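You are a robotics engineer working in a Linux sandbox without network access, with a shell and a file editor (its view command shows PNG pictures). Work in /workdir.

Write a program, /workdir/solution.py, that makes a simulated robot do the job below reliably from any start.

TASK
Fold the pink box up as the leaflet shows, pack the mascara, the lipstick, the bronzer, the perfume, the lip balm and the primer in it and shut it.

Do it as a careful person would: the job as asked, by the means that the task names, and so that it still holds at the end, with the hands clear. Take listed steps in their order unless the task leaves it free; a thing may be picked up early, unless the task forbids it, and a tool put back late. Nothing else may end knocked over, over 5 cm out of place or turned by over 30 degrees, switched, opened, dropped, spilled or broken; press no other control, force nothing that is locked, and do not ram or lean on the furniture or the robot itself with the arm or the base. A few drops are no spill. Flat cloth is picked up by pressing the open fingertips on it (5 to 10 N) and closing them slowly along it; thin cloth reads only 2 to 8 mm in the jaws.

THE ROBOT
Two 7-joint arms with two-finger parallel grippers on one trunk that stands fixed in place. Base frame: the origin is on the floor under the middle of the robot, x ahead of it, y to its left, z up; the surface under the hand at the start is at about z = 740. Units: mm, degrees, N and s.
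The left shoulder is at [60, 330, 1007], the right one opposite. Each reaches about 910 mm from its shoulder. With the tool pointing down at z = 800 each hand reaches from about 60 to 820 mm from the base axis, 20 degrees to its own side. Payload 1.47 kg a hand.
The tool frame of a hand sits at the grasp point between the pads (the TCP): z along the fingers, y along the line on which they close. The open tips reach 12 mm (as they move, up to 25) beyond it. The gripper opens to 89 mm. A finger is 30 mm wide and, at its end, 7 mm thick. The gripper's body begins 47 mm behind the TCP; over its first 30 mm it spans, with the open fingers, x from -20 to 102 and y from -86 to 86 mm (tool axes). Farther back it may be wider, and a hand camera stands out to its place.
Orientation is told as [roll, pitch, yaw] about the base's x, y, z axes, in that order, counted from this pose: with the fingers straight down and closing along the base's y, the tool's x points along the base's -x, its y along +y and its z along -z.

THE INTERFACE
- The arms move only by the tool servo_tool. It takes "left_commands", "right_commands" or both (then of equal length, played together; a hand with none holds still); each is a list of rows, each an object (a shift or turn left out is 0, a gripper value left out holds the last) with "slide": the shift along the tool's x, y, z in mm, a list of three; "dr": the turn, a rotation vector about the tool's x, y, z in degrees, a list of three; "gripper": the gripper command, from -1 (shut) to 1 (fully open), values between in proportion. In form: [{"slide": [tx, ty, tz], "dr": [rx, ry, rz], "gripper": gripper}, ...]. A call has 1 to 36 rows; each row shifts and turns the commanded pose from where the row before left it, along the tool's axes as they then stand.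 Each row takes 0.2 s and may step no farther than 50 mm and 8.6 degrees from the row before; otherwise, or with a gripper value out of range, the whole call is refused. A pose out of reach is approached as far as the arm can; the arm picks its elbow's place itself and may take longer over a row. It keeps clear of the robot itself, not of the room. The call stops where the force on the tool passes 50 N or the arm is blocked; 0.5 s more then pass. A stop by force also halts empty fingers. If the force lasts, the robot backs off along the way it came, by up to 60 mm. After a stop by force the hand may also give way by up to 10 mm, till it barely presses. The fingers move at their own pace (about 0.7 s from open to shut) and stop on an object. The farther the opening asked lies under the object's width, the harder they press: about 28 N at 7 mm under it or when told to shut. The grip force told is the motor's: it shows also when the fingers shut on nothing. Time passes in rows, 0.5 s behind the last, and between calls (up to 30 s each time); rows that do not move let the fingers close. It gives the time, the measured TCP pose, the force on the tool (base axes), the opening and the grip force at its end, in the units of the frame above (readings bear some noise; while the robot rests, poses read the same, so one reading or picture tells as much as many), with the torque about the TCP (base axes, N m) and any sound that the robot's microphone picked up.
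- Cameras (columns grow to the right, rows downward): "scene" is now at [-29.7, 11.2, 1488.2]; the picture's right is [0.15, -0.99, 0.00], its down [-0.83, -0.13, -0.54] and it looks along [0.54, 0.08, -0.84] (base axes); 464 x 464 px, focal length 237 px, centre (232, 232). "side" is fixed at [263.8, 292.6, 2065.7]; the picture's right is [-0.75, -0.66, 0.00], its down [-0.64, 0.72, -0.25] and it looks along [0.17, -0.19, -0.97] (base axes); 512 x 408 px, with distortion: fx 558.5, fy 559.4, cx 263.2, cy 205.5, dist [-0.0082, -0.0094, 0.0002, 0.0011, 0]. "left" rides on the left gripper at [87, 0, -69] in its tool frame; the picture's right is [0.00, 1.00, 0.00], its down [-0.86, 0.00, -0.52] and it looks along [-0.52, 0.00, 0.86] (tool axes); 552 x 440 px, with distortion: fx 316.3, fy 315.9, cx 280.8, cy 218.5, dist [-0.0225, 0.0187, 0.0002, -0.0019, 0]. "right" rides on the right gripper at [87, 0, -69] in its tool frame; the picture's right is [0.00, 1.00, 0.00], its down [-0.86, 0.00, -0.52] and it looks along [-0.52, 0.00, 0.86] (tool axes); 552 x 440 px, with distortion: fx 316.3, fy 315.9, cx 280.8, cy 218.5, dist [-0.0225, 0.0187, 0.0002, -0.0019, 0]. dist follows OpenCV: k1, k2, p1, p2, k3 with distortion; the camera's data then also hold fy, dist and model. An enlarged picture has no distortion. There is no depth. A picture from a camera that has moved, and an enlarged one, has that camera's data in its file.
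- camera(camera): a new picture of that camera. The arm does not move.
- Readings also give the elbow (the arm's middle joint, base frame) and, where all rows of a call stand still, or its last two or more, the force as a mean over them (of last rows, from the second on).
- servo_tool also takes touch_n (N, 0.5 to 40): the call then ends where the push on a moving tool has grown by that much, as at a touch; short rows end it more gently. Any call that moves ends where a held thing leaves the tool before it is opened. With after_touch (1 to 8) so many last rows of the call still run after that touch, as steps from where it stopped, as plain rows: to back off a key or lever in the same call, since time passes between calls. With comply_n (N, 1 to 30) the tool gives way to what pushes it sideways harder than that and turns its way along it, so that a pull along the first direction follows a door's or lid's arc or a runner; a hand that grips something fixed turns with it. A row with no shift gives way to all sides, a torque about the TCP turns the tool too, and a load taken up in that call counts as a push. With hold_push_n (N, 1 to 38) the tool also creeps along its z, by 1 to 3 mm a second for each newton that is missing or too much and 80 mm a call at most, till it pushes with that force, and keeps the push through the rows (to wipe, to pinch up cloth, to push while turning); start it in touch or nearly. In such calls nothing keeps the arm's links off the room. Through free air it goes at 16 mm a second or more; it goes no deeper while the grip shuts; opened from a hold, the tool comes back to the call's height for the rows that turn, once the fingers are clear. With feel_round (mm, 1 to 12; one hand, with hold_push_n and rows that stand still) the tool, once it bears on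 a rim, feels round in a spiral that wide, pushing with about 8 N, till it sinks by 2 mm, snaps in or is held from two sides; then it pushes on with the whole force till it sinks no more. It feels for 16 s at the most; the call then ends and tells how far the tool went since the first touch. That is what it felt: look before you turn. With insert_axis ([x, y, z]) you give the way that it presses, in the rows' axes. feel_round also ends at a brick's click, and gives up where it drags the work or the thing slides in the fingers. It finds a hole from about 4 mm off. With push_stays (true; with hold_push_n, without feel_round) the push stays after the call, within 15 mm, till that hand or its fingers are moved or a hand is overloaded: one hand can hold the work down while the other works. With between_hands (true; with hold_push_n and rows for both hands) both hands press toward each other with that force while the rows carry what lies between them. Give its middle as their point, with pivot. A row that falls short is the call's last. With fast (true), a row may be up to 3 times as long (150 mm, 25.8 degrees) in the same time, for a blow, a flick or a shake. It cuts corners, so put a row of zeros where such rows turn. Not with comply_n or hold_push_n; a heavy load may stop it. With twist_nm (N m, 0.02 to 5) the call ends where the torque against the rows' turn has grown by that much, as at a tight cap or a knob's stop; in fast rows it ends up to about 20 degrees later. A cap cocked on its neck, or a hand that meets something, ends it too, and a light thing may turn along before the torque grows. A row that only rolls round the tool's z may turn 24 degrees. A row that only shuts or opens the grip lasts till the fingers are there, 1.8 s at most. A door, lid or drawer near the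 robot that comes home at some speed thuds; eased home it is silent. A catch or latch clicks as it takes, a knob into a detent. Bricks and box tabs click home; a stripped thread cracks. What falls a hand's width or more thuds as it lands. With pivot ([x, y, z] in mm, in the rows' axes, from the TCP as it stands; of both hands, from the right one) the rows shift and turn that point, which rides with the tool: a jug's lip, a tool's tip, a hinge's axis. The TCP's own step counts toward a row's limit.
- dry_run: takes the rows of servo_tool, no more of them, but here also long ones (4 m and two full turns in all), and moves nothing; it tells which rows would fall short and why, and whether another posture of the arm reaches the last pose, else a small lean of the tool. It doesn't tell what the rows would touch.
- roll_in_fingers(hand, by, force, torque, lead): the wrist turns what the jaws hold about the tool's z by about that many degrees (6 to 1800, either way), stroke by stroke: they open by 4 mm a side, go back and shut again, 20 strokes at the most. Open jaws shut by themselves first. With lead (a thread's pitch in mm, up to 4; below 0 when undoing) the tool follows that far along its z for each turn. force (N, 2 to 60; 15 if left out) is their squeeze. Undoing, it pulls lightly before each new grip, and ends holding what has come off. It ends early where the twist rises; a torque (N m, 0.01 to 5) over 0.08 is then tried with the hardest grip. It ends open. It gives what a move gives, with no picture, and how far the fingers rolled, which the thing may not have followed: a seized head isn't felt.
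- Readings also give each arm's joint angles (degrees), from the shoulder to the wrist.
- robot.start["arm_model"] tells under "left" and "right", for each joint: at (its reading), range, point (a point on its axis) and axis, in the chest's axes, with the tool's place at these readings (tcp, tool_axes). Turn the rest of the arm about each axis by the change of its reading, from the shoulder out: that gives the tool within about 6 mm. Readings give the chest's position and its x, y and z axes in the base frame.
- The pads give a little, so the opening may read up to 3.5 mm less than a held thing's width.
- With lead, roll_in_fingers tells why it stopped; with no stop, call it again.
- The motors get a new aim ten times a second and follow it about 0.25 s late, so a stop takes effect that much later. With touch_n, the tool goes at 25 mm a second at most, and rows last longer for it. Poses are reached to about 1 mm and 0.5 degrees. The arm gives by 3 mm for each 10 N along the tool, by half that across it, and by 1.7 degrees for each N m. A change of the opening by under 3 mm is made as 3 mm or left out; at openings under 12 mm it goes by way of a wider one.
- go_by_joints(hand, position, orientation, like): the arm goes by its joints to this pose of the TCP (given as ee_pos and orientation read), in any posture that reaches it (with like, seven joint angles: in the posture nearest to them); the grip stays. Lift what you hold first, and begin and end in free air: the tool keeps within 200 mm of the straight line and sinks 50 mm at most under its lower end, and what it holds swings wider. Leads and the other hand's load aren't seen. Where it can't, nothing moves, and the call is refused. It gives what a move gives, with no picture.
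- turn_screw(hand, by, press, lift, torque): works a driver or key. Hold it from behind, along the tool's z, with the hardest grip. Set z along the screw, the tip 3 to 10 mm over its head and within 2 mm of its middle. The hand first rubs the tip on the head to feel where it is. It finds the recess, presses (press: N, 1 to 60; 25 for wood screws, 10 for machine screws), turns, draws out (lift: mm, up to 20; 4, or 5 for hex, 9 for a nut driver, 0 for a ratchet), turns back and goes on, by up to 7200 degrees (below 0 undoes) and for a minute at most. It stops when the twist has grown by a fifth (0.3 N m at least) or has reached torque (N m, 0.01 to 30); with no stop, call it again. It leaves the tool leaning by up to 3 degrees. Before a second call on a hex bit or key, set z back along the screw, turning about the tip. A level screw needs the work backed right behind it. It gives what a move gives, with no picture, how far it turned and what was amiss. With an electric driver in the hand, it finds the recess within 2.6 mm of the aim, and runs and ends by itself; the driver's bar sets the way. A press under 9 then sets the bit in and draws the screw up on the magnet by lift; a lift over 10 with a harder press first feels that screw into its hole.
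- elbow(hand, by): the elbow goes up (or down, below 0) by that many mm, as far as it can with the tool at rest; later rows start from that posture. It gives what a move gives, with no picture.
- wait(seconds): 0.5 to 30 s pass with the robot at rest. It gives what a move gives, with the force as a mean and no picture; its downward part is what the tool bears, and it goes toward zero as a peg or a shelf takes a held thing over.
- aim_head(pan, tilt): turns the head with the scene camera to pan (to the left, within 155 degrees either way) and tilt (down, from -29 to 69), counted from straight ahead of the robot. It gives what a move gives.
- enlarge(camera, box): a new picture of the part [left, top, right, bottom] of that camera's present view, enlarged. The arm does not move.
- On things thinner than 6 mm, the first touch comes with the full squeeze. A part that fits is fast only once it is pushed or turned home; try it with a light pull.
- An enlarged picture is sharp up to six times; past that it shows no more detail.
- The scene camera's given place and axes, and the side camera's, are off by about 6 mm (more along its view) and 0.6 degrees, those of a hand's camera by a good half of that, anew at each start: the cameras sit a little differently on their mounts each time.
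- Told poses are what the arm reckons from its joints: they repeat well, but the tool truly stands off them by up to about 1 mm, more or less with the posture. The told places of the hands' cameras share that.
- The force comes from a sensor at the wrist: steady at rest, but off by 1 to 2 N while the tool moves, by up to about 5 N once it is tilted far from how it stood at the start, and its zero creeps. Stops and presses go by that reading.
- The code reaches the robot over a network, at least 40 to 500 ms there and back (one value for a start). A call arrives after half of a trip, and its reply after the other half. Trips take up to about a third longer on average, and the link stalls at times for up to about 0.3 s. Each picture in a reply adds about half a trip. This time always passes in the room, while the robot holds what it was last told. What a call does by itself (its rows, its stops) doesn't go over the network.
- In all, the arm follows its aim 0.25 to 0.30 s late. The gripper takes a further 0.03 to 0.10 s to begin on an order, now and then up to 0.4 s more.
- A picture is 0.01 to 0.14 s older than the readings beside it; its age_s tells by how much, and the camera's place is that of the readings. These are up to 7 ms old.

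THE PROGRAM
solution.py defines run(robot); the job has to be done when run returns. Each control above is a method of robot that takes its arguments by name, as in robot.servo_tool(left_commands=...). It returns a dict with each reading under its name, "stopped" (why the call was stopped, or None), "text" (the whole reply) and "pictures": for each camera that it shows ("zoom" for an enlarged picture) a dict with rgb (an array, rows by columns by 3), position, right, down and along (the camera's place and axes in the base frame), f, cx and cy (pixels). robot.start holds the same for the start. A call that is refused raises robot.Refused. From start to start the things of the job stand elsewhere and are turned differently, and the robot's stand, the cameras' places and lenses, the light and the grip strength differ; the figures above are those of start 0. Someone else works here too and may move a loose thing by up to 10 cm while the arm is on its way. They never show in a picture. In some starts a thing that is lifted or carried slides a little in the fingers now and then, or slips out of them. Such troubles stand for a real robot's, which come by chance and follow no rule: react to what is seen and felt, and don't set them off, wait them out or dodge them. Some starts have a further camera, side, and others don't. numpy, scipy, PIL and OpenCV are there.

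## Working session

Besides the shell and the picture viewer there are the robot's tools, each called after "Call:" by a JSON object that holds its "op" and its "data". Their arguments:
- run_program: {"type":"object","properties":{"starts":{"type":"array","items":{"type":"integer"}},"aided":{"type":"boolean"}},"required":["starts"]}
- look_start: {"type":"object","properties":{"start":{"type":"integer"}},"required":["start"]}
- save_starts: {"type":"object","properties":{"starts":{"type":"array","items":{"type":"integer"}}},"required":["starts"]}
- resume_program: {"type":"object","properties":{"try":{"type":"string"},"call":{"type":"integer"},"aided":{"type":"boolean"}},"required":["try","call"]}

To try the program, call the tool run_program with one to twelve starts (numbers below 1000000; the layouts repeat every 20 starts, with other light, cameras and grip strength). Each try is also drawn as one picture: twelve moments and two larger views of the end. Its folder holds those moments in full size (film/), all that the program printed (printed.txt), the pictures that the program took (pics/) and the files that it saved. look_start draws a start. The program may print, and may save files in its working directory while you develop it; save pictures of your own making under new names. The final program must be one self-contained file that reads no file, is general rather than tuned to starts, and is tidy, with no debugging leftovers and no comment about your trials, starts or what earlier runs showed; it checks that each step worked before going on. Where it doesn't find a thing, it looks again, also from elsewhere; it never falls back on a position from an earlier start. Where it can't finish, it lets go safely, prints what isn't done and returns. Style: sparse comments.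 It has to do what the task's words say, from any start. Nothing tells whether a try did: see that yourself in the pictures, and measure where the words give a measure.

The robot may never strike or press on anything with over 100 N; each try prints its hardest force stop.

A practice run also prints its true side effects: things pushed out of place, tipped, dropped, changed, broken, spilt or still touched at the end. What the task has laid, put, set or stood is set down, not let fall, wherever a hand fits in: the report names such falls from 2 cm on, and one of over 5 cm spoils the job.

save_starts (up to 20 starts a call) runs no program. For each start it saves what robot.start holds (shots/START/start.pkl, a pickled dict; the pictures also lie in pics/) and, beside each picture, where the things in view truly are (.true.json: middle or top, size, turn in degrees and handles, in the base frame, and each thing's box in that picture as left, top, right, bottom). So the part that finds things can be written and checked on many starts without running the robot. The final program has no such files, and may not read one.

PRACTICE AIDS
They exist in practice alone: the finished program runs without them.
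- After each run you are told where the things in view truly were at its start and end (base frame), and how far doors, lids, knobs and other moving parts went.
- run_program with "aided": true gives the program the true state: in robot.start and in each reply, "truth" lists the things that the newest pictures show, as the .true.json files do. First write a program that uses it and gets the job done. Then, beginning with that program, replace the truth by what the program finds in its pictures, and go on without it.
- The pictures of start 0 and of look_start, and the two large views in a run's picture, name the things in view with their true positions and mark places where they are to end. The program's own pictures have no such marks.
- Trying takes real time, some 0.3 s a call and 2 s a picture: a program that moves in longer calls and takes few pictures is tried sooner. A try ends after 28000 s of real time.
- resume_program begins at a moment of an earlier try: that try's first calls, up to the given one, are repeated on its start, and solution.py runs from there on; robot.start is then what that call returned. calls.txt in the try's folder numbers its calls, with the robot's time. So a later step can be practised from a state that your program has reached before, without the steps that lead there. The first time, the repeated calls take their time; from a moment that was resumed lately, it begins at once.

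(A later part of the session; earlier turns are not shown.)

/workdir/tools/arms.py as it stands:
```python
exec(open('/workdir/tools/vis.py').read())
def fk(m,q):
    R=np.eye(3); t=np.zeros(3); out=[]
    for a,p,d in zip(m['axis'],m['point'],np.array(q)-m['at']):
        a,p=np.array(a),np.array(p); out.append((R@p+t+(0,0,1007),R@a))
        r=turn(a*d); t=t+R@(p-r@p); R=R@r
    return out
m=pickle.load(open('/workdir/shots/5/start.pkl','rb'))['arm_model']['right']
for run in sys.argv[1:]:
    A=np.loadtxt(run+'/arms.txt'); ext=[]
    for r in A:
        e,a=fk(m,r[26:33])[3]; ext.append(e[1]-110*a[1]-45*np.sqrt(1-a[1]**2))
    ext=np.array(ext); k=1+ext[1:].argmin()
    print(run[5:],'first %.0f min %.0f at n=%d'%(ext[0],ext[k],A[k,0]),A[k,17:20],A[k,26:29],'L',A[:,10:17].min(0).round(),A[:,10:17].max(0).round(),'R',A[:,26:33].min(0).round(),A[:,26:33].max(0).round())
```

Call:
{"op": "run_program", "data": {"starts": [30,33,35,37,31,34,36,38], "aided": true}}

```text
start 30: the program ran to its end; ended at 749 s after 435 calls; force stops 0; side effects: none; picture: runs/075_start30/film.png
truly, at the start (base frame, mm): pink box middle [473.0, 173.0, 741.0], turned -100.0 degrees; mascara middle [419.0, -107.0, 757.0], turned -2.0 degrees; pink box inside top [475.0, 173.0, 743.0], turned -100.0 degrees; lipstick middle [409.0, -30.0, 758.0], turned -2.0 degrees; bronzer middle [390.0, -196.0, 757.0], turned -2.0 degrees; perfume middle [503.0, -33.0, 761.0], turned -2.0 degrees; lip balm middle [512.0, -132.0, 758.0], turned -2.0 degrees; primer middle [486.0, -201.0, 760.0], turned -2.0 degrees; pink box right side middle [453.0, 52.0, 741.0], turned to 0.0 degrees (shut 90.0, open 0.0); pink box front wall middle [381.0, 189.0, 741.0], turned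 to -0.0 degrees (shut 90.0, open 0.0); pink box wall top middle [357.0, 193.0, 741.0], turned to -0.0 degrees (shut 90.0, open 0.0); pink box right front ear middle [359.0, 68.0, 741.0], turned to -0.0 degrees (shut 90.0, open 0.0); pink box back wall middle [565.0, 157.0, 741.0], turned to -0.0 degrees (shut 90.0, open 0.0); pink box inner wall middle [333.0, 197.0, 741.0], turned to 0.0 degrees (shut 90.0, open 0.0); pink box right back ear middle [544.0, 36.0, 741.0], turned to 0.0 degrees (shut 90.0, open 0.0); pink box left side middle [494.0, 294.0, 741.0], turned to 0.0 degrees (shut 90.0, open 0.0)
truly, at the end (base frame, mm): pink box middle [393.0, 219.0, 741.0], turned -89.0 degrees; mascara middle [432.0, 257.0, 752.0], turned 91.0 degrees; pink box inside top [395.0, 219.0, 743.0], turned -89.0 degrees; lipstick middle [430.0, 167.0, 753.0], turned 91.0 degrees; bronzer middle [375.0, 282.0, 752.0], turned 38.0 degrees; perfume middle [375.0, 236.0, 756.0], turned 1.0 degrees; lip balm middle [376.0, 193.0, 753.0], turned 39.0 degrees; primer middle [376.0, 154.0, 755.0], turned 39.0 degrees; pink box right lid wing middle [398.0, 121.0, 769.0], turned to 88.4 degrees (shut 90.0, open 0.0); pink box right side middle [394.0, 117.0, 763.0], turned to 90.1 degrees (shut 90.0, open 0.0); pink box left lid wing middle [396.0, 316.0, 769.0], turned to 88.9 degrees (shut 90.0, open 0.0); pink box left side middle [392.0, 321.0, 763.0], turned to 89.0 degrees (shut 90.0, open 0.0); pink box right back ear middle [462.0, 143.0, 763.0], turned to 89.3 degrees (shut 90.0, open 0.0); pink box right front ear middle [325.0, 144.0, 763.0], turned to 89.5 degrees (shut 90.0, open 0.0); pink box left back ear middle [461.0, 297.0, 763.0], turned to 89.3 degrees (shut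 90.0, open 0.0); small work board middle [448.0, -120.0, 744.0], turned -2.0 degrees
truly, parts that move: pink box right side turns from 90 (shut) to 0 (open) degrees: 0 at the start, 0 to 141.1 on the way, 90.1 at the end; pink box front wall turns from 90 (shut) to 0 (open) degrees: -0 at the start, -0 to 90.7 on the way, 89.3 at the end; pink box wall top turns from 90 (shut) to 0 (open) degrees: -0 at the start, -0 to 89.1 on the way, 89 at the end; pink box right front ear turns from 90 (shut) to 0 (open) degrees: -0 at the start, -12.7 to 172 on the way, 89.5 at the end; pink box back wall turns from 90 (shut) to 0 (open) degrees: -0 at the start, -0.1 to 90.6 on the way, 87 at the end; pink box inner wall turns from 90 (shut) to 0 (open) degrees: 0 at the start, -1.5 to 110.9 on the way, 90.1 at the end; pink box right back ear turns from 90 (shut) to 0 (open) degrees: 0 at the start, -12.7 to 172 on the way, 89.3 at the end; pink box left side turns from 90 (shut) to 0 (open) degrees: 0 at the start, 0 to 141.1 on the way, 89 at the end
The box is folded, packed and shut.

start 33: the program ran to its end; ended at 794 s after 434 calls; force stops 0; side effects: none; picture: runs/075_start33/film.png
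truly, at the start (base frame, mm): pink box middle [443.0, 120.0, 741.0], turned -92.0 degrees; mascara middle [431.0, -206.0, 757.0], turned 152.0 degrees; pink box inside top [444.0, 120.0, 743.0], turned -92.0 degrees; lipstick middle [406.0, -279.0, 758.0], turned 152.0 degrees; bronzer middle [497.0, -139.0, 757.0], turned 152.0 degrees; perfume middle [323.0, -234.0, 761.0], turned 152.0 degrees; lip balm middle [359.0, -142.0, 758.0], turned 152.0 degrees; primer middle [413.0, -92.0, 760.0], turned 152.0 degrees; pink box right side middle [437.0, -3.0, 741.0], turned to 0.0 degrees (shut 90.0, open 0.0); pink box right back ear middle [530.0, -7.0, 741.0], turned to 0.0 degrees (shut 90.0, open 0.0); small work board middle [411.0, -181.0, 744.0], turned 152.0 degrees; pink box back wall middle [536.0, 116.0, 741.0], turned to -0.0 degrees (shut 90.0, open 0.0); pink box right front ear middle [342.0, 1.0, 741.0], turned to -0.0 degrees (shut 90.0, open 0.0); pink box front wall middle [349.0, 124.0, 741.0], turned to -0.0 degrees (shut 90.0, open 0.0); pink box right lid wing middle [622.0, -1.0, 741.0], turned to 0.0 degrees (shut 90.0, open 0.0); pink box wall top middle [325.0, 125.0, 741.0], turned to -0.0 degrees (shut 90.0, open 0.0)
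truly, at the end (base frame, mm): pink box middle [393.0, 220.0, 741.0], turned -90.0 degrees; mascara middle [432.0, 260.0, 752.0], turned -90.0 degrees; pink box inside top [394.0, 220.0, 743.0], turned -90.0 degrees; lipstick middle [430.0, 169.0, 753.0], turned -90.0 degrees; bronzer middle [377.0, 284.0, 752.0], turned -168.0 degrees; perfume middle [375.0, 237.0, 756.0], turned -180.0 degrees; lip balm middle [376.0, 194.0, 753.0], turned -168.0 degrees; primer middle [375.0, 154.0, 755.0], turned -168.0 degrees; pink box left lid wing middle [397.0, 317.0, 768.0], turned to 90.0 degrees (shut 90.0, open 0.0); pink box left side middle [392.0, 322.0, 763.0], turned to 89.1 degrees (shut 90.0, open 0.0); pink box right lid wing middle [397.0, 123.0, 768.0], turned to 89.3 degrees (shut 90.0, open 0.0); pink box right side middle [393.0, 118.0, 763.0], turned to 90.3 degrees (shut 90.0, open 0.0); pink box left back ear middle [461.0, 297.0, 763.0], turned to 89.3 degrees (shut 90.0, open 0.0); pink box right back ear middle [461.0, 143.0, 763.0], turned to 89.4 degrees (shut 90.0, open 0.0); pink box left front ear middle [324.0, 294.0, 763.0], turned to 89.5 degrees (shut 90.0, open 0.0); pink box right front ear middle [324.0, 145.0, 763.0], turned to 89.5 degrees (shut 90.0, open 0.0)
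truly, parts that move: pink box right side turns from 90 (shut) to 0 (open) degrees: 0 at the start, 0 to 141.1 on the way, 90.3 at the end; pink box right back ear turns from 90 (shut) to 0 (open) degrees: 0 at the start, -12.7 to 172 on the way, 89.4 at the end; pink box back wall turns from 90 (shut) to 0 (open) degrees: -0 at the start, -0.1 to 90.6 on the way, 87 at the end; pink box right front ear turns from 90 (shut) to 0 (open) degrees: -0 at the start, -12.7 to 172 on the way, 89.5 at the end; pink box front wall turns from 90 (shut) to 0 (open) degrees: -0 at the start, -0 to 90.6 on the way, 89.3 at the end; pink box right lid wing turns from 90 (shut) to 0 (open) degrees: 0 at the start, 0 to 172 on the way, 89.3 at the end; pink box wall top turns from 90 (shut) to 0 (open) degrees: -0 at the start, -0 to 89.3 on the way, 89.3 at the end; pink box lid turns from 90 (shut) to 0 (open) degrees: 0 at the start, 0 to 92.8 on the way, 92.8 at the end
The box is folded, packed and shut.

start 35: the program ran to its end; ended at 718 s after 437 calls; force stops 0; side effects: none; picture: runs/075_start35/film.png
truly, at the start (base frame, mm): pink box middle [480.0, 175.0, 741.0], turned -87.0 degrees; mascara middle [510.0, -114.0, 757.0], turned -175.0 degrees; pink box inside top [481.0, 175.0, 743.0], turned -87.0 degrees; lipstick middle [529.0, -189.0, 758.0], turned -175.0 degrees; bronzer middle [528.0, -22.0, 757.0], turned -175.0 degrees; perfume middle [435.0, -197.0, 761.0], turned -175.0 degrees; lip balm middle [414.0, -100.0, 758.0], turned -175.0 degrees; primer middle [432.0, -29.0, 760.0], turned -175.0 degrees; pink box front wall middle [386.0, 171.0, 741.0], turned to -0.0 degrees (shut 90.0, open 0.0); pink box left side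 middle [474.0, 298.0, 741.0], turned to 0.0 degrees (shut 90.0, open 0.0); pink box wall top middle [362.0, 170.0, 741.0], turned to -0.0 degrees (shut 90.0, open 0.0); pink box back wall middle [573.0, 179.0, 741.0], turned to -0.0 degrees (shut 90.0, open 0.0); pink box left front ear middle [379.0, 294.0, 741.0], turned to -0.0 degrees (shut 90.0, open 0.0); pink box inner wall middle [337.0, 169.0, 741.0], turned to -0.0 degrees (shut 90.0, open 0.0); pink box left back ear middle [566.0, 302.0, 741.0], turned to 0.0 degrees (shut 90.0, open 0.0); pink box right side middle [485.0, 52.0, 741.0], turned to 0.0 degrees (shut 90.0, open 0.0)
truly, at the end (base frame, mm): pink box middle [396.0, 219.0, 741.0], turned -89.0 degrees; mascara middle [430.0, 258.0, 752.0], turned -89.0 degrees; pink box inside top [397.0, 219.0, 743.0], turned -89.0 degrees; lipstick middle [433.0, 170.0, 753.0], turned -89.0 degrees; bronzer middle [375.0, 284.0, 752.0], turned -134.0 degrees; lip balm middle [378.0, 194.0, 753.0], turned -134.0 degrees; primer middle [379.0, 154.0, 755.0], turned -134.0 degrees; pink box right lid wing middle [402.0, 121.0, 769.0], turned to 88.6 degrees (shut 90.0, open 0.0); pink box left lid wing middle [398.0, 316.0, 769.0], turned to 88.7 degrees (shut 90.0, open 0.0); pink box right side middle [398.0, 117.0, 763.0], turned to 89.9 degrees (shut 90.0, open 0.0); pink box left side middle [394.0, 321.0, 763.0], turned to 89.0 degrees (shut 90.0, open 0.0); pink box left back ear middle [463.0, 297.0, 763.0], turned to 89.4 degrees (shut 90.0, open 0.0); pink box right back ear middle [466.0, 143.0, 763.0], turned to 89.3 degrees (shut 90.0, open 0.0); pink box right front ear middle [329.0, 143.0, 763.0], turned to 89.5 degrees (shut 90.0, open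 0.0); pink box left front ear middle [326.0, 292.0, 763.0], turned to 89.5 degrees (shut 90.0, open 0.0); small work board middle [479.0, -105.0, 744.0], turned -175.0 degrees
truly, parts that move: pink box front wall turns from 90 (shut) to 0 (open) degrees: -0 at the start, -0 to 90.6 on the way, 89.3 at the end; pink box left side turns from 90 (shut) to 0 (open) degrees: 0 at the start, 0 to 139.8 on the way, 89 at the end; pink box wall top turns from 90 (shut) to 0 (open) degrees: -0 at the start, -3.2 to 85.4 on the way, 85.3 at the end; pink box back wall turns from 90 (shut) to 0 (open) degrees: -0 at the start, -0.1 to 90.6 on the way, 87 at the end; pink box left front ear turns from 90 (shut) to 0 (open) degrees: -0 at the start, -9.8 to 172 on the way, 89.5 at the end; pink box inner wall turns from 90 (shut) to 0 (open) degrees: -0 at the start, -4.3 to 110.9 on the way, 93.7 at the end; pink box left back ear turns from 90 (shut) to 0 (open) degrees: 0 at the start, -9.8 to 172 on the way, 89.4 at the end; pink box right side turns from 90 (shut) to 0 (open) degrees: 0 at the start, 0 to 139.7 on the way, 89.9 at the end
The box is folded, packed and shut.

start 37: the program ran to its end; ended at 822 s after 453 calls; force stops 0; side effects: none; picture: runs/075_start37/film.png
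truly, at the start (base frame, mm): pink box middle [495.0, 188.0, 741.0], turned -106.0 degrees; mascara middle [480.0, -98.0, 757.0], turned -108.0 degrees; pink box inside top [497.0, 188.0, 743.0], turned -106.0 degrees; lipstick middle [556.0, -110.0, 758.0], turned -108.0 degrees; bronzer middle [402.0, -45.0, 757.0], turned -108.0 degrees; perfume middle [526.0, -200.0, 761.0], turned -108.0 degrees; lip balm middle [430.0, -180.0, 758.0], turned -108.0 degrees; primer middle [371.0, -136.0, 760.0], turned -108.0 degrees; pink box right side middle [462.0, 70.0, 741.0], turned to 0.0 degrees (shut 90.0, open 0.0); pink box right front ear middle [371.0, 95.0, 741.0], turned to -0.0 degrees (shut 90.0, open 0.0); pink box front wall middle [405.0, 213.0, 741.0], turned to -0.0 degrees (shut 90.0, open 0.0); pink box wall top middle [381.0, 220.0, 741.0], turned to -0.0 degrees (shut 90.0, open 0.0); pink box right back ear middle [552.0, 45.0, 741.0], turned to 0.0 degrees (shut 90.0, open 0.0); pink box inner wall middle [358.0, 226.0, 741.0], turned to 0.0 degrees (shut 90.0, open 0.0); pink box back wall middle [585.0, 163.0, 741.0], turned to -0.0 degrees (shut 90.0, open 0.0); small work board middle [459.0, -123.0, 744.0], turned -108.0 degrees
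truly, at the end (base frame, mm): pink box middle [396.0, 220.0, 741.0], turned -90.0 degrees; mascara middle [432.0, 261.0, 752.0], turned -90.0 degrees; pink box inside top [398.0, 220.0, 743.0], turned -90.0 degrees; lipstick middle [433.0, 168.0, 753.0], turned -90.0 degrees; bronzer middle [377.0, 286.0, 752.0], turned -68.0 degrees; perfume middle [378.0, 237.0, 756.0], turned 1.0 degrees; lip balm middle [381.0, 195.0, 753.0], turned -68.0 degrees; primer middle [379.0, 155.0, 755.0], turned -68.0 degrees; pink box right lid wing middle [400.0, 123.0, 768.0], turned to 88.9 degrees (shut 90.0, open 0.0); pink box right side middle [396.0, 119.0, 763.0], turned to 90.2 degrees (shut 90.0, open 0.0); pink box left lid wing middle [401.0, 317.0, 768.0], turned to 89.9 degrees (shut 90.0, open 0.0); pink box left side middle [396.0, 322.0, 763.0], turned to 89.1 degrees (shut 90.0, open 0.0); pink box right back ear middle [465.0, 143.0, 763.0], turned to 89.4 degrees (shut 90.0, open 0.0); pink box left back ear middle [465.0, 298.0, 763.0], turned to 89.3 degrees (shut 90.0, open 0.0); pink box left front ear middle [328.0, 295.0, 763.0], turned to 89.5 degrees (shut 90.0, open 0.0); small work board middle [459.0, -123.0, 744.0], turned -108.0 degrees
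truly, parts that move: pink box right side turns from 90 (shut) to 0 (open) degrees: 0 at the start, 0 to 142.4 on the way, 90.2 at the end; pink box right front ear turns from 90 (shut) to 0 (open) degrees: -0 at the start, -15.5 to 172 on the way, 89.5 at the end; pink box front wall turns from 90 (shut) to 0 (open) degrees: -0 at the start, -0 to 90.7 on the way, 89.3 at the end; pink box wall top turns from 90 (shut) to 0 (open) degrees: -0 at the start, -0 to 88.8 on the way, 88.7 at the end; pink box right back ear turns from 90 (shut) to 0 (open) degrees: 0 at the start, -15.5 to 172 on the way, 89.4 at the end; pink box inner wall turns from 90 (shut) to 0 (open) degrees: 0 at the start, -1.7 to 110.2 on the way, 90.3 at the end; pink box back wall turns from 90 (shut) to 0 (open) degrees: -0 at the start, -0.1 to 90.6 on the way, 87 at the end; pink box left back ear turns from 90 (shut) to 0 (open) degrees: 0 at the start, -9.6 to 172 on the way, 89.3 at the end
The box is folded, packed and shut.

start 31: the program ran to its end; ended at 780 s after 446 calls; force stops 0; side effects: none; picture: runs/075_start31/film.png
truly, at the start (base frame, mm): pink box middle [528.0, 175.0, 741.0], turned -104.0 degrees; mascara middle [557.0, -89.0, 757.0], turned -109.0 degrees; pink box inside top [529.0, 174.0, 743.0], turned -104.0 degrees; lipstick middle [633.0, -103.0, 758.0], turned -109.0 degrees; bronzer middle [481.0, -35.0, 757.0], turned -109.0 degrees; perfume middle [602.0, -192.0, 761.0], turned -109.0 degrees; lip balm middle [506.0, -171.0, 758.0], turned -109.0 degrees; primer middle [447.0, -125.0, 760.0], turned -109.0 degrees; pink box front wall middle [437.0, 197.0, 741.0], turned to -0.0 degrees (shut 90.0, open 0.0); pink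 box wall top middle [413.0, 203.0, 741.0], turned to -0.0 degrees (shut 90.0, open 0.0); pink box inner wall middle [389.0, 208.0, 741.0], turned to 0.0 degrees (shut 90.0, open 0.0); pink box right front ear middle [406.0, 78.0, 741.0], turned to -0.0 degrees (shut 90.0, open 0.0); small work board middle [536.0, -113.0, 744.0], turned -109.0 degrees; pink box right side middle [499.0, 55.0, 741.0], turned to 0.0 degrees (shut 90.0, open 0.0); pink box left front ear middle [464.0, 317.0, 741.0], turned to -0.0 degrees (shut 90.0, open 0.0); pink box back wall middle [618.0, 153.0, 741.0], turned to -0.0 degrees (shut 90.0, open 0.0)
truly, at the end (base frame, mm): pink box middle [421.0, 218.0, 741.0], turned -90.0 degrees; mascara middle [458.0, 257.0, 752.0], turned -90.0 degrees; pink box inside top [423.0, 218.0, 743.0], turned -90.0 degrees; lipstick middle [458.0, 165.0, 753.0], turned -90.0 degrees; bronzer middle [403.0, 281.0, 752.0], turned -69.0 degrees; perfume middle [405.0, 233.0, 756.0], turned 0.0 degrees; lip balm middle [401.0, 191.0, 753.0], turned -69.0 degrees; primer middle [406.0, 151.0, 755.0], turned -69.0 degrees; pink box right lid wing middle [426.0, 121.0, 768.0], turned to 89.8 degrees (shut 90.0, open 0.0); pink box left lid wing middle [425.0, 315.0, 768.0], turned to 89.1 degrees (shut 90.0, open 0.0); pink box right side middle [422.0, 116.0, 763.0], turned to 90.1 degrees (shut 90.0, open 0.0); pink box left side middle [421.0, 320.0, 763.0], turned to 89.1 degrees (shut 90.0, open 0.0); pink box left back ear middle [490.0, 296.0, 763.0], turned to 89.3 degrees (shut 90.0, open 0.0); pink box right back ear middle [490.0, 141.0, 763.0], turned to 89.3 degrees (shut 90.0, open 0.0); pink box right front ear middle [353.0, 143.0,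 763.0], turned to 89.5 degrees (shut 90.0, open 0.0); pink box left front ear middle [353.0, 292.0, 763.0], turned to 89.5 degrees (shut 90.0, open 0.0)
truly, parts that move: pink box front wall turns from 90 (shut) to 0 (open) degrees: -0 at the start, -0 to 90.7 on the way, 89.3 at the end; pink box wall top turns from 90 (shut) to 0 (open) degrees: -0 at the start, -4 to 88.7 on the way, 88.7 at the end; pink box inner wall turns from 90 (shut) to 0 (open) degrees: 0 at the start, -5.1 to 110.8 on the way, 90.4 at the end; pink box right front ear turns from 90 (shut) to 0 (open) degrees: -0 at the start, -12.2 to 172 on the way, 89.5 at the end; pink box right side turns from 90 (shut) to 0 (open) degrees: 0 at the start, 0 to 140.9 on the way, 90.1 at the end; pink box left front ear turns from 90 (shut) to 0 (open) degrees: -0 at the start, -9.9 to 172 on the way, 89.5 at the end; pink box back wall turns from 90 (shut) to 0 (open) degrees: -0 at the start, -0.1 to 90.6 on the way, 87 at the end; pink box left back ear turns from 90 (shut) to 0 (open) degrees: 0 at the start, -9.9 to 172 on the way, 89.3 at the end
The box is folded, packed and shut.

start 34: the program ran to its end; ended at 850 s after 455 calls; force stops 0; side effects: none; picture: runs/075_start34/film.png
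truly, at the start (base frame, mm): pink box middle [494.0, 153.0, 741.0], turned -64.0 degrees; mascara middle [546.0, -102.0, 757.0], turned -77.0 degrees; pink box inside top [495.0, 153.0, 743.0], turned -64.0 degrees; lipstick middle [617.0, -74.0, 758.0], turned -77.0 degrees; bronzer middle [452.0, -97.0, 757.0], turned -77.0 degrees; perfume middle [638.0, -166.0, 761.0], turned -77.0 degrees; lip balm middle [545.0, -199.0, 758.0], turned -77.0 degrees; primer middle [472.0, -191.0, 760.0], turned -77.0 degrees; pink box front wall middle [410.0, 112.0, 741.0], turned to -0.0 degrees (shut 90.0, open 0.0); pink box wall top middle [387.0, 101.0, 741.0], turned to -0.0 degrees (shut 90.0, open 0.0); small work board middle [541.0, -134.0, 744.0], turned -77.0 degrees; pink box left front ear middle [354.0, 222.0, 741.0], turned to -0.0 degrees (shut 90.0, open 0.0); pink box left side middle [440.0, 264.0, 741.0], turned to 0.0 degrees (shut 90.0, open 0.0); pink box inner wall middle [365.0, 91.0, 741.0], turned to 0.0 degrees (shut 90.0, open 0.0); pink box back wall middle [578.0, 193.0, 741.0], turned to -0.0 degrees (shut 90.0, open 0.0); pink box left back ear middle [523.0, 304.0, 741.0], turned to 0.0 degrees (shut 90.0, open 0.0)
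truly, at the end (base frame, mm): pink box middle [394.0, 216.0, 741.0], turned -90.0 degrees; mascara middle [429.0, 255.0, 752.0], turned -90.0 degrees; pink box inside top [395.0, 216.0, 743.0], turned -90.0 degrees; lipstick middle [430.0, 163.0, 753.0], turned -90.0 degrees; bronzer middle [377.0, 281.0, 752.0], turned -39.0 degrees; perfume middle [376.0, 232.0, 756.0], turned 0.0 degrees; lip balm middle [375.0, 191.0, 753.0], turned -37.0 degrees; primer middle [376.0, 150.0, 755.0], turned -37.0 degrees; pink box right lid wing middle [398.0, 119.0, 769.0], turned to 89.8 degrees (shut 90.0, open 0.0); pink box right side middle [393.0, 115.0, 763.0], turned to 90.1 degrees (shut 90.0, open 0.0); pink box left lid wing middle [398.0, 314.0, 769.0], turned to 89.7 degrees (shut 90.0, open 0.0); pink box left side middle [394.0, 318.0, 763.0], turned to 89.0 degrees (shut 90.0, open 0.0); pink box right back ear middle [462.0, 139.0, 763.0], turned to 89.3 degrees (shut 90.0, open 0.0); pink box right front ear middle [325.0, 142.0, 763.0], turned to 89.5 degrees (shut 90.0, open 0.0); pink box left back ear middle [463.0, 294.0, 763.0], turned to 89.3 degrees (shut 90.0, open 0.0); pink box left front ear middle [326.0, 291.0, 763.0], turned to 89.5 degrees (shut 90.0, open 0.0)
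truly, parts that move: pink box front wall turns from 90 (shut) to 0 (open) degrees: -0 at the start, -0 to 90.7 on the way, 89.3 at the end; pink box wall top turns from 90 (shut) to 0 (open) degrees: -0 at the start, -2.6 to 89.3 on the way, 89.2 at the end; pink box left front ear turns from 90 (shut) to 0 (open) degrees: -0 at the start, -9.8 to 172 on the way, 89.5 at the end; pink box left side turns from 90 (shut) to 0 (open) degrees: 0 at the start, 0 to 139.8 on the way, 89 at the end; pink box inner wall turns from 90 (shut) to 0 (open) degrees: 0 at the start, -3.6 to 111.1 on the way, 89.8 at the end; pink box back wall turns from 90 (shut) to 0 (open) degrees: -0 at the start, -0.1 to 90.6 on the way, 87 at the end; pink box left back ear turns from 90 (shut) to 0 (open) degrees: 0 at the start, -9.8 to 172 on the way, 89.3 at the end; pink box lid turns from 90 (shut) to 0 (open) degrees: 0 at the start, 0 to 92.4 on the way, 92.4 at the end
The box is folded, packed and shut.

start 36: the program ran to its end; ended at 783 s after 464 calls; force stops 0; side effects: none; picture: runs/075_start36/film.png
truly, at the start (base frame, mm): pink box middle [431.0, 193.0, 741.0], turned -101.0 degrees; mascara middle [529.0, -129.0, 757.0], turned 172.0 degrees; pink box inside top [432.0, 193.0, 743.0], turned -101.0 degrees; lipstick middle [530.0, -206.0, 758.0], turned 172.0 degrees; bronzer middle [568.0, -44.0, 757.0], turned 172.0 degrees; perfume middle [437.0, -192.0, 761.0], turned 172.0 degrees; lip balm middle [439.0, -94.0, 758.0], turned 172.0 degrees; primer middle [473.0, -28.0, 760.0], turned 172.0 degrees; small work board middle [501.0, -113.0, 744.0], turned 172.0 degrees; pink box front wall middle [339.0, 211.0, 741.0], turned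 to -0.0 degrees (shut 90.0, open 0.0); pink box back wall middle [522.0, 175.0, 741.0], turned to -0.0 degrees (shut 90.0, open 0.0); pink box wall top middle [315.0, 216.0, 741.0], turned to -0.0 degrees (shut 90.0, open 0.0); pink box right side middle [407.0, 72.0, 741.0], turned to 0.0 degrees (shut 90.0, open 0.0); pink box left side middle [454.0, 314.0, 741.0], turned to 0.0 degrees (shut 90.0, open 0.0); pink box inner wall middle [291.0, 221.0, 741.0], turned to -0.0 degrees (shut 90.0, open 0.0); pink box right front ear middle [314.0, 91.0, 741.0], turned to -0.0 degrees (shut 90.0, open 0.0)
truly, at the end (base frame, mm): pink box middle [394.0, 216.0, 741.0], turned -90.0 degrees; mascara middle [432.0, 257.0, 752.0], turned -90.0 degrees; pink box inside top [396.0, 216.0, 743.0], turned -90.0 degrees; lipstick middle [431.0, 167.0, 753.0], turned -90.0 degrees; bronzer middle [376.0, 282.0, 752.0], turned -148.0 degrees; perfume middle [375.0, 233.0, 756.0], turned -179.0 degrees; lip balm middle [377.0, 192.0, 753.0], turned -149.0 degrees; primer middle [375.0, 152.0, 755.0], turned -149.0 degrees; pink box right lid wing middle [398.0, 119.0, 769.0], turned to 89.4 degrees (shut 90.0, open 0.0); pink box right side middle [394.0, 115.0, 763.0], turned to 90.2 degrees (shut 90.0, open 0.0); pink box left lid wing middle [399.0, 314.0, 769.0], turned to 88.7 degrees (shut 90.0, open 0.0); pink box left side middle [395.0, 318.0, 763.0], turned to 89.0 degrees (shut 90.0, open 0.0); pink box right back ear middle [463.0, 139.0, 763.0], turned to 89.3 degrees (shut 90.0, open 0.0); pink box left back ear middle [463.0, 294.0, 763.0], turned to 89.4 degrees (shut 90.0, open 0.0); pink box right front ear middle [326.0, 142.0, 763.0], turned to 89.5 degrees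 (shut 90.0, open 0.0); pink box left front ear middle [326.0, 291.0, 763.0], turned to 89.5 degrees (shut 90.0, open 0.0)
truly, parts that move: pink box front wall turns from 90 (shut) to 0 (open) degrees: -0 at the start, -0 to 90.6 on the way, 89.3 at the end; pink box back wall turns from 90 (shut) to 0 (open) degrees: -0 at the start, -0.1 to 90.6 on the way, 87 at the end; pink box wall top turns from 90 (shut) to 0 (open) degrees: -0 at the start, -0 to 87.4 on the way, 87.3 at the end; pink box right side turns from 90 (shut) to 0 (open) degrees: 0 at the start, 0 to 141.6 on the way, 90.2 at the end; pink box left side turns from 90 (shut) to 0 (open) degrees: 0 at the start, 0 to 140.9 on the way, 89 at the end; pink box inner wall turns from 90 (shut) to 0 (open) degrees: -0 at the start, -1.5 to 111.3 on the way, 91.7 at the end; pink box right front ear turns from 90 (shut) to 0 (open) degrees: -0 at the start, -13.8 to 172 on the way, 89.5 at the end; pink box left back ear turns from 90 (shut) to 0 (open) degrees: 0 at the start, -12 to 172 on the way, 89.4 at the end
The box is folded, packed and shut.

start 38: the program ran to its end; ended at 742 s after 435 calls; force stops 0; side effects: none; picture: runs/075_start38/film.png
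truly, at the start (base frame, mm): pink box middle [549.0, 172.0, 741.0], turned -109.0 degrees; mascara middle [568.0, -104.0, 757.0], turned -108.0 degrees; pink box inside top [551.0, 172.0, 743.0], turned -109.0 degrees; lipstick middle [644.0, -116.0, 758.0], turned -108.0 degrees; bronzer middle [490.0, -52.0, 757.0], turned -108.0 degrees; perfume middle [615.0, -205.0, 761.0], turned -108.0 degrees; lip balm middle [518.0, -187.0, 758.0], turned -108.0 degrees; primer middle [459.0, -143.0, 760.0], turned -108.0 degrees; small work board middle [547.0, -129.0, 744.0], turned -108.0 degrees; pink box wall top middle [437.0, 211.0, 741.0], turned to -0.0 degrees (shut 90.0, open 0.0); pink box front wall middle [461.0, 203.0, 741.0], turned to -0.0 degrees (shut 90.0, open 0.0); pink box inner wall middle [414.0, 219.0, 741.0], turned to 0.0 degrees (shut 90.0, open 0.0); pink box right front ear middle [419.0, 87.0, 741.0], turned to -0.0 degrees (shut 90.0, open 0.0); pink box right back ear middle [596.0, 26.0, 741.0], turned to 0.0 degrees (shut 90.0, open 0.0); pink box right side middle [509.0, 56.0, 741.0], turned to 0.0 degrees (shut 90.0, open 0.0); pink box right lid wing middle [686.0, 5.0, 741.0], turned to 0.0 degrees (shut 90.0, open 0.0)
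truly, at the end (base frame, mm): pink box middle [445.0, 216.0, 741.0], turned -91.0 degrees; mascara middle [485.0, 253.0, 752.0], turned -91.0 degrees; pink box inside top [447.0, 216.0, 743.0], turned -91.0 degrees; lipstick middle [481.0, 165.0, 753.0], turned -92.0 degrees; bronzer middle [429.0, 280.0, 752.0], turned -69.0 degrees; perfume middle [427.0, 232.0, 756.0], turned -2.0 degrees; lip balm middle [428.0, 191.0, 753.0], turned -71.0 degrees; primer middle [425.0, 151.0, 755.0], turned -69.0 degrees; pink box left lid wing middle [451.0, 314.0, 768.0], turned to 88.6 degrees (shut 90.0, open 0.0); pink box right lid wing middle [447.0, 119.0, 768.0], turned to 89.6 degrees (shut 90.0, open 0.0); pink box right side middle [443.0, 115.0, 763.0], turned to 89.1 degrees (shut 90.0, open 0.0); pink box left side middle [447.0, 318.0, 763.0], turned to 89.1 degrees (shut 90.0, open 0.0); pink box right back ear middle [512.0, 137.0, 763.0], turned to 89.3 degrees (shut 90.0, open 0.0); pink box left back ear middle [515.0, 292.0, 763.0], turned to 89.3 degrees (shut 90.0, open 0.0); pink box left front ear middle [378.0, 293.0, 763.0], turned to 89.5 degrees (shut 90.0, open 0.0); pink box right front ear middle [375.0, 143.0, 763.0], turned to 89.5 degrees (shut 90.0, open 0.0)
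truly, parts that move: pink box wall top turns from 90 (shut) to 0 (open) degrees: -0 at the start, -3.8 to 89.6 on the way, 89.6 at the end; pink box front wall turns from 90 (shut) to 0 (open) degrees: -0 at the start, -0 to 90.7 on the way, 89.3 at the end; pink box inner wall turns from 90 (shut) to 0 (open) degrees: 0 at the start, -4.9 to 110.6 on the way, 89.5 at the end; pink box right front ear turns from 90 (shut) to 0 (open) degrees: -0 at the start, -12.6 to 172 on the way, 89.5 at the end; pink box right back ear turns from 90 (shut) to 0 (open) degrees: 0 at the start, -12.6 to 172 on the way, 89.3 at the end; pink box right side turns from 90 (shut) to 0 (open) degrees: 0 at the start, 0 to 141.1 on the way, 89.1 at the end; pink box right lid wing turns from 90 (shut) to 0 (open) degrees: 0 at the start, 0 to 172 on the way, 89.6 at the end; pink box back wall turns from 90 (shut) to 0 (open) degrees: -0 at the start, -0.1 to 90.6 on the way, 87 at the end
The box is folded, packed and shut.
```

```bash
cd /workdir && for r in runs/075_start*; do echo == $r; grep -E 'FAILED|BAD|WON|#' $r/log.txt | grep -v "heard" | cut -c1-260; done; python3 tools/arms.py runs/075_start*
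```

```text
== runs/075_start30
   # stopped in row 4 (left hand): the held thing left the tool; the commanded pose is now the measured one
   # stopped in row 3 (left hand): the held thing left the tool; the commanded pose is now the measured one
== runs/075_start31
   # stopped in row 4 (left hand): the held thing left the tool; the commanded pose is now the measured one
   # stopped in row 16 (right hand): the held thing left the tool; the commanded pose is now the measured one
FAILED the perfume is not in the fingers n=351
   # stopped in row 6 (left hand): the held thing left the tool; the commanded pose is now the measured one
== runs/075_start33
   # stopped in row 3 (left hand): the held thing left the tool; the commanded pose is now the measured one
   # stopped in row 5 (left hand): the held thing left the tool; the commanded pose is now the measured one
== runs/075_start34
   # stopped in row 4 (left hand): the held thing left the tool; the commanded pose is now the measured one
FAILED the bronzer is not in the fingers n=343
   # stopped in row 3 (left hand): the held thing left the tool; the commanded pose is now the measured one
== runs/075_start35
   # stopped in row 3 (left hand): the held thing left the tool; the commanded pose is now the measured one
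      rivals [0]>[35]:1152 [15]>[36]:1146 [30]>[36]:1162 [45]>[47]:1078 WON
   # stopped in row 3 (left hand): the held thing left the tool; the commanded pose is now the measured one
== runs/075_start36
   # stopped in row 3 (left hand): the held thing left the tool; the commanded pose is now the measured one
FAILED the lip balm is not in the fingers n=386
   # stopped in row 5 (left hand): the held thing left the tool; the commanded pose is now the measured one
== runs/075_start37
   # stopped in row 4 (left hand): the held thing left the tool; the commanded pose is now the measured one
   # stopped in row 5 (left hand): the held thing left the tool; the commanded pose is now the measured one
== runs/075_start38
   # stopped in row 4 (left hand): the held thing left the tool; the commanded pose is now the measured one
FAILED the lip balm is not in the fingers n=357
   # stopped in row 5 (left hand): the held thing left the tool; the commanded pose is now the measured one
075_start30 first -475 min -450 at n=393 [ 481.9 -205.6  777.7] [-14.2  12.3  28.5] L [   8.  -63. -142.   75.  -51.   20.  -32.] [159.  43. -11. 174.  50.  75. 118.] R [ -28.  -26.  -40.   62.  -69.    8. -158.] [ 86.  60.  75. 161.  38.  84. 137.]
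075_start31 first -466 min -463 at n=386 [ 502.4 -174.3  778. ] [-19.1  18.   34.6] L [   5.  -67. -144.   62.  -49.   15.  -35.] [163.  35.  -8. 175.  50.  79. 124.] R [ -28.  -10.  -43.   61.  -69.    9. -168.] [ 87.  63.  56. 147.  28.  85. 138.]
075_start33 first -332 min -439 at n=358 [ 321.9 -239.5  777.8] [  8.2 -15.1  14.9] L [   7.  -63. -142.   74.  -52.   20.  -32.] [159.  42. -10. 174.  50.  76. 119.] R [ -56.  -46.  -40.   61.  -69.    8. -109.] [ 84.  60.  48. 172.  50.  85. 154.]
075_start34 first -463 min -440 at n=412 [ 467.4 -195.   777.5] [-8.3 10.2 25.5] L [   2.  -61. -146.   75.  -47.   20.  -39.] [159.  44.  -5. 175.  53.  77. 119.] R [ -10.  -16.  -47.   56.  -69.    6. -170.] [ 90.  61.  48. 147.  42.  85. 143.]
075_start35 first -479 min -462 at n=327 [ 521.3 -188.9  778.5] [-16.3  19.3  30.3] L [   5.  -62. -143.   73.  -49.   19.  -35.] [160.  42.  -8. 175.  49.  75. 119.] R [ -34.  -17.  -42.   61.  -69.    8. -155.] [ 86.  60.  81. 151.  28.  84. 136.]
075_start36 first -478 min -461 at n=334 [ 522.8 -204.1  779.7] [-16.4  18.6  29.9] L [  11.  -64. -139.   74.  -53.   20.  -28.] [158.  43. -14. 173.  53.  77. 120.] R [ -35.  -15.  -41.   64.  -68.   10. -161.] [ 81.  59.  84. 148.  45.  84. 143.]
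075_start37 first -479 min -451 at n=377 [ 520.8 -198.1  777.8] [-10.4  18.5  25.6] L [   6.  -62. -145.   74.  -48.   19.  -35.] [159.  42.  -9. 173.  50.  76. 119.] R [ -31.  -27.  -38.   61.  -69.    8. -154.] [ 84.  60.  79. 161.  32.  85. 139.]
075_start38 first -436 min -452 at n=358 [ 515.5 -192.7  777.8] [-11.6  17.4  25.8] L [   6.  -67. -143.   62.  -54.   12.  -35.] [166.  29.  -9. 174.  46.  80. 122.] R [ -16.   -9.  -42.   59.  -70.   10. -166.] [ 87.  66.  45. 147.  29.  85. 143.]
```

View /workdir/runs/075_start33/film.png

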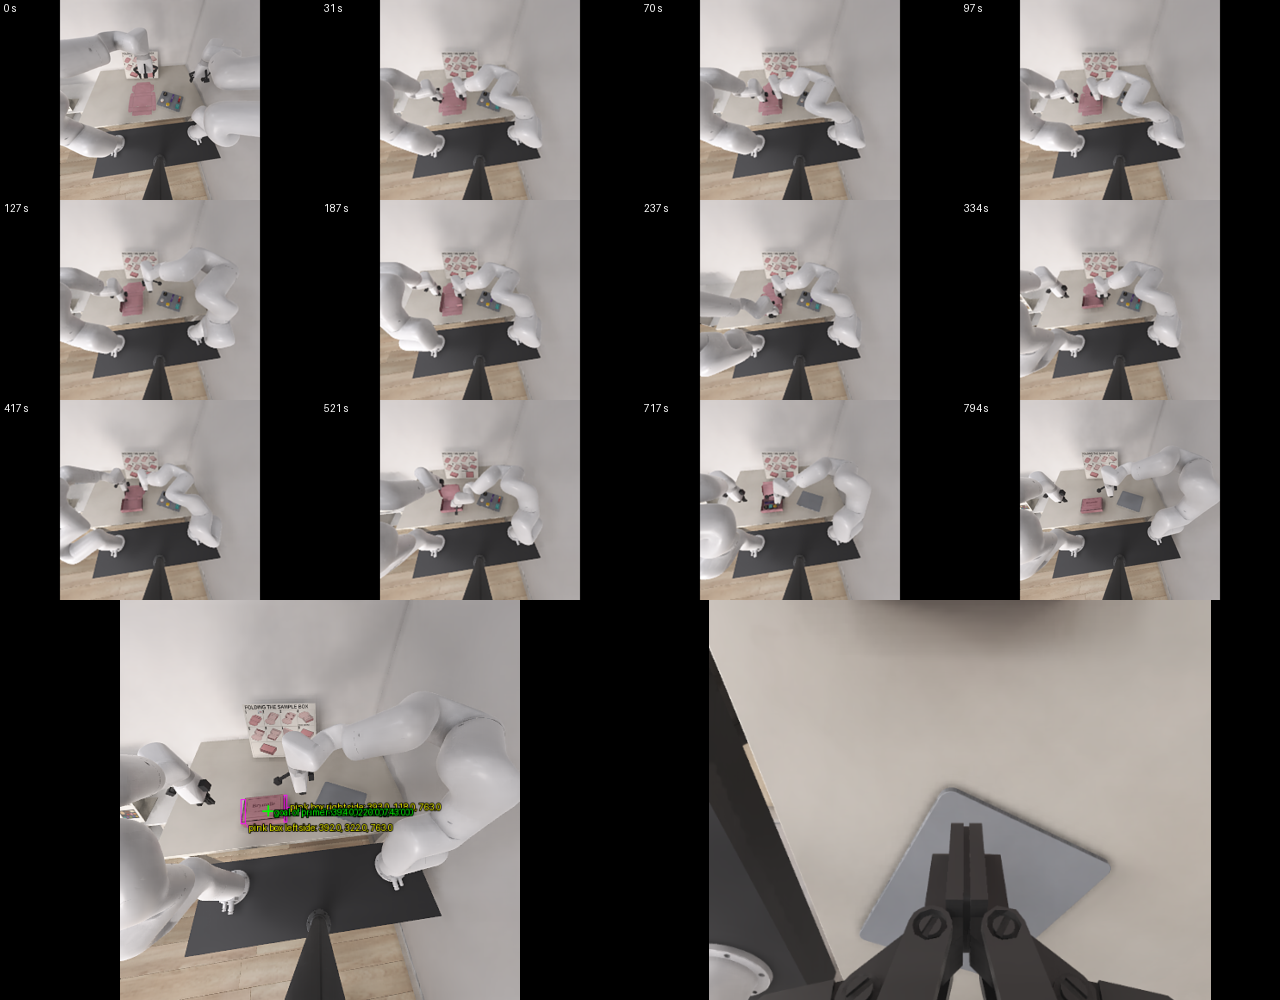

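```bash
cd /workdir && grep -n -B8 -A22 "WON" runs/075_start35/log.txt | cut -c1-240; ls pics | head -50; ls runs | head -5
```

```text
94-STEP 13 the flap n=245 t=392
95-  LOOK n=259 [401.4 223.1  -0. ] moved [-5.5 -2.   0.2] err [-0.6  0.1 -0. ] L1189 stray [0, 0, 0] 
96-    hold r [176.    2.2   7.7] F [-5.5 -6.5 26.1] w 0.0
97-    table l [301.9   4.4   0. ] F [0.3 0.1 2.1] w 0.0
98-    edge felt 1.6 l [297.6   4.    1.6] F [17.7  0.3  0.1] w 0.0
99-    lifted l [286.3   4.4  26.7] F [11.4  2.2  4.8] w 0.0
100-    over l [271.6   4.1  34.8] F [ 8.2  0.6 13.9] w 0.0
101-  LOOK n=273 [399.6 224.9   0.1] moved [-0.4  0.2  0. ] err [-0.4 -0.1 -0.2] L1092 stray [0, 0, 0] flap=36/38
102:      rivals [0]>[35]:1152 [15]>[36]:1146 [30]>[36]:1162 [45]>[47]:1078 WON
103-STEP 14 the back wall n=273 t=440
104-  LOOK n=284 [399.5 221.5  -0. ] moved [-1.  -5.2 -0.3] err [ 0.5  0.5 -0. ] L1383 stray [0, 0, 0] 
105-    hold r [-13.7 -25.    6.2] F [-2.9 -8.5 30.3] w 0.0
106-    pinched l [247.5  50.1  12.1] F [-2.6  0.6  7.4] w 2.9
107-    arc l [233.4  49.2  79.5] F [-0.4  1.1 -1.1] w 2.9
108-    arc l [189.9  49.3 140.7] F [ 1.3 -2.3 -0.8] w 2.9
109-    arc l [122.6  50.  177. ] F [ 0.9 -1.8 -0.6] w 2.9
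110-    arc l [ 49.   50.  185.1] F [ 1.1 -4.6  1. ] w 3.2
111-  LOOK n=299 [396.9 218.    0.5] moved [-3.  -4.5  0.6] err [-0.1  0.  -0.2] L1430 stray [0, 0, 0] flap=45/?
112-      rivals [0]>[34]:1437 [13]>[34]:1430 [26]>[35]:1430 [39]>[35]:1427 
113-STEP 15 packing the mascara n=299 t=488
114-    mascara spot 220 0.77 [ 508.8 -115.     6. ] err [-1.2 -1.   1. ]
115-    lipstick spot 220 0.79 [ 527.8 -190.5    4. ] err [-1.2 -1.5 -1. ]
116-    bronzer spot 220 0.71 [529.2 -25.5   0. ] err [ 1.2 -3.5  0. ]
117-    perfume spot 220 0.88 [ 433.2 -198.5    4. ] err [-1.8 -1.5 -1. ]
118-    lip balm spot 220 0.83 [ 414.8 -101.5    0. ] err [ 0.8 -1.5  0. ]
119-    primer spot 220 0.82 [429.8 -28.    0. ] err [-2.2  1.   0. ]
120-    mascara spot 30 0.80 [ 508.2 -114.5    4. ] err [-1.8 -0.5 -1. ]
121-mascara grip 19.2 25.2
122-  LOOK n=314 [396.3 217.3   0.7] moved [-0.6 -0.7  0.2] err [-0.7 -0.7 -0. ] L1179 stray [0, 0, 0] Lfear=85/90
123-    mascara held [-0.5  0.5] 0.59 [432.1 258.2  90. ] err [-0.9 -0.8  0. ]
124-    down r [36.6 38.3 10.2] F [-0.6  0.   0.1] w 18.9
all_scene.png
blank.png
leaf.png
m.png
res.pkl
top.png
v0.png
v12.png
002_start0
003_start0
004_start0
005_start0
006_start0
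```

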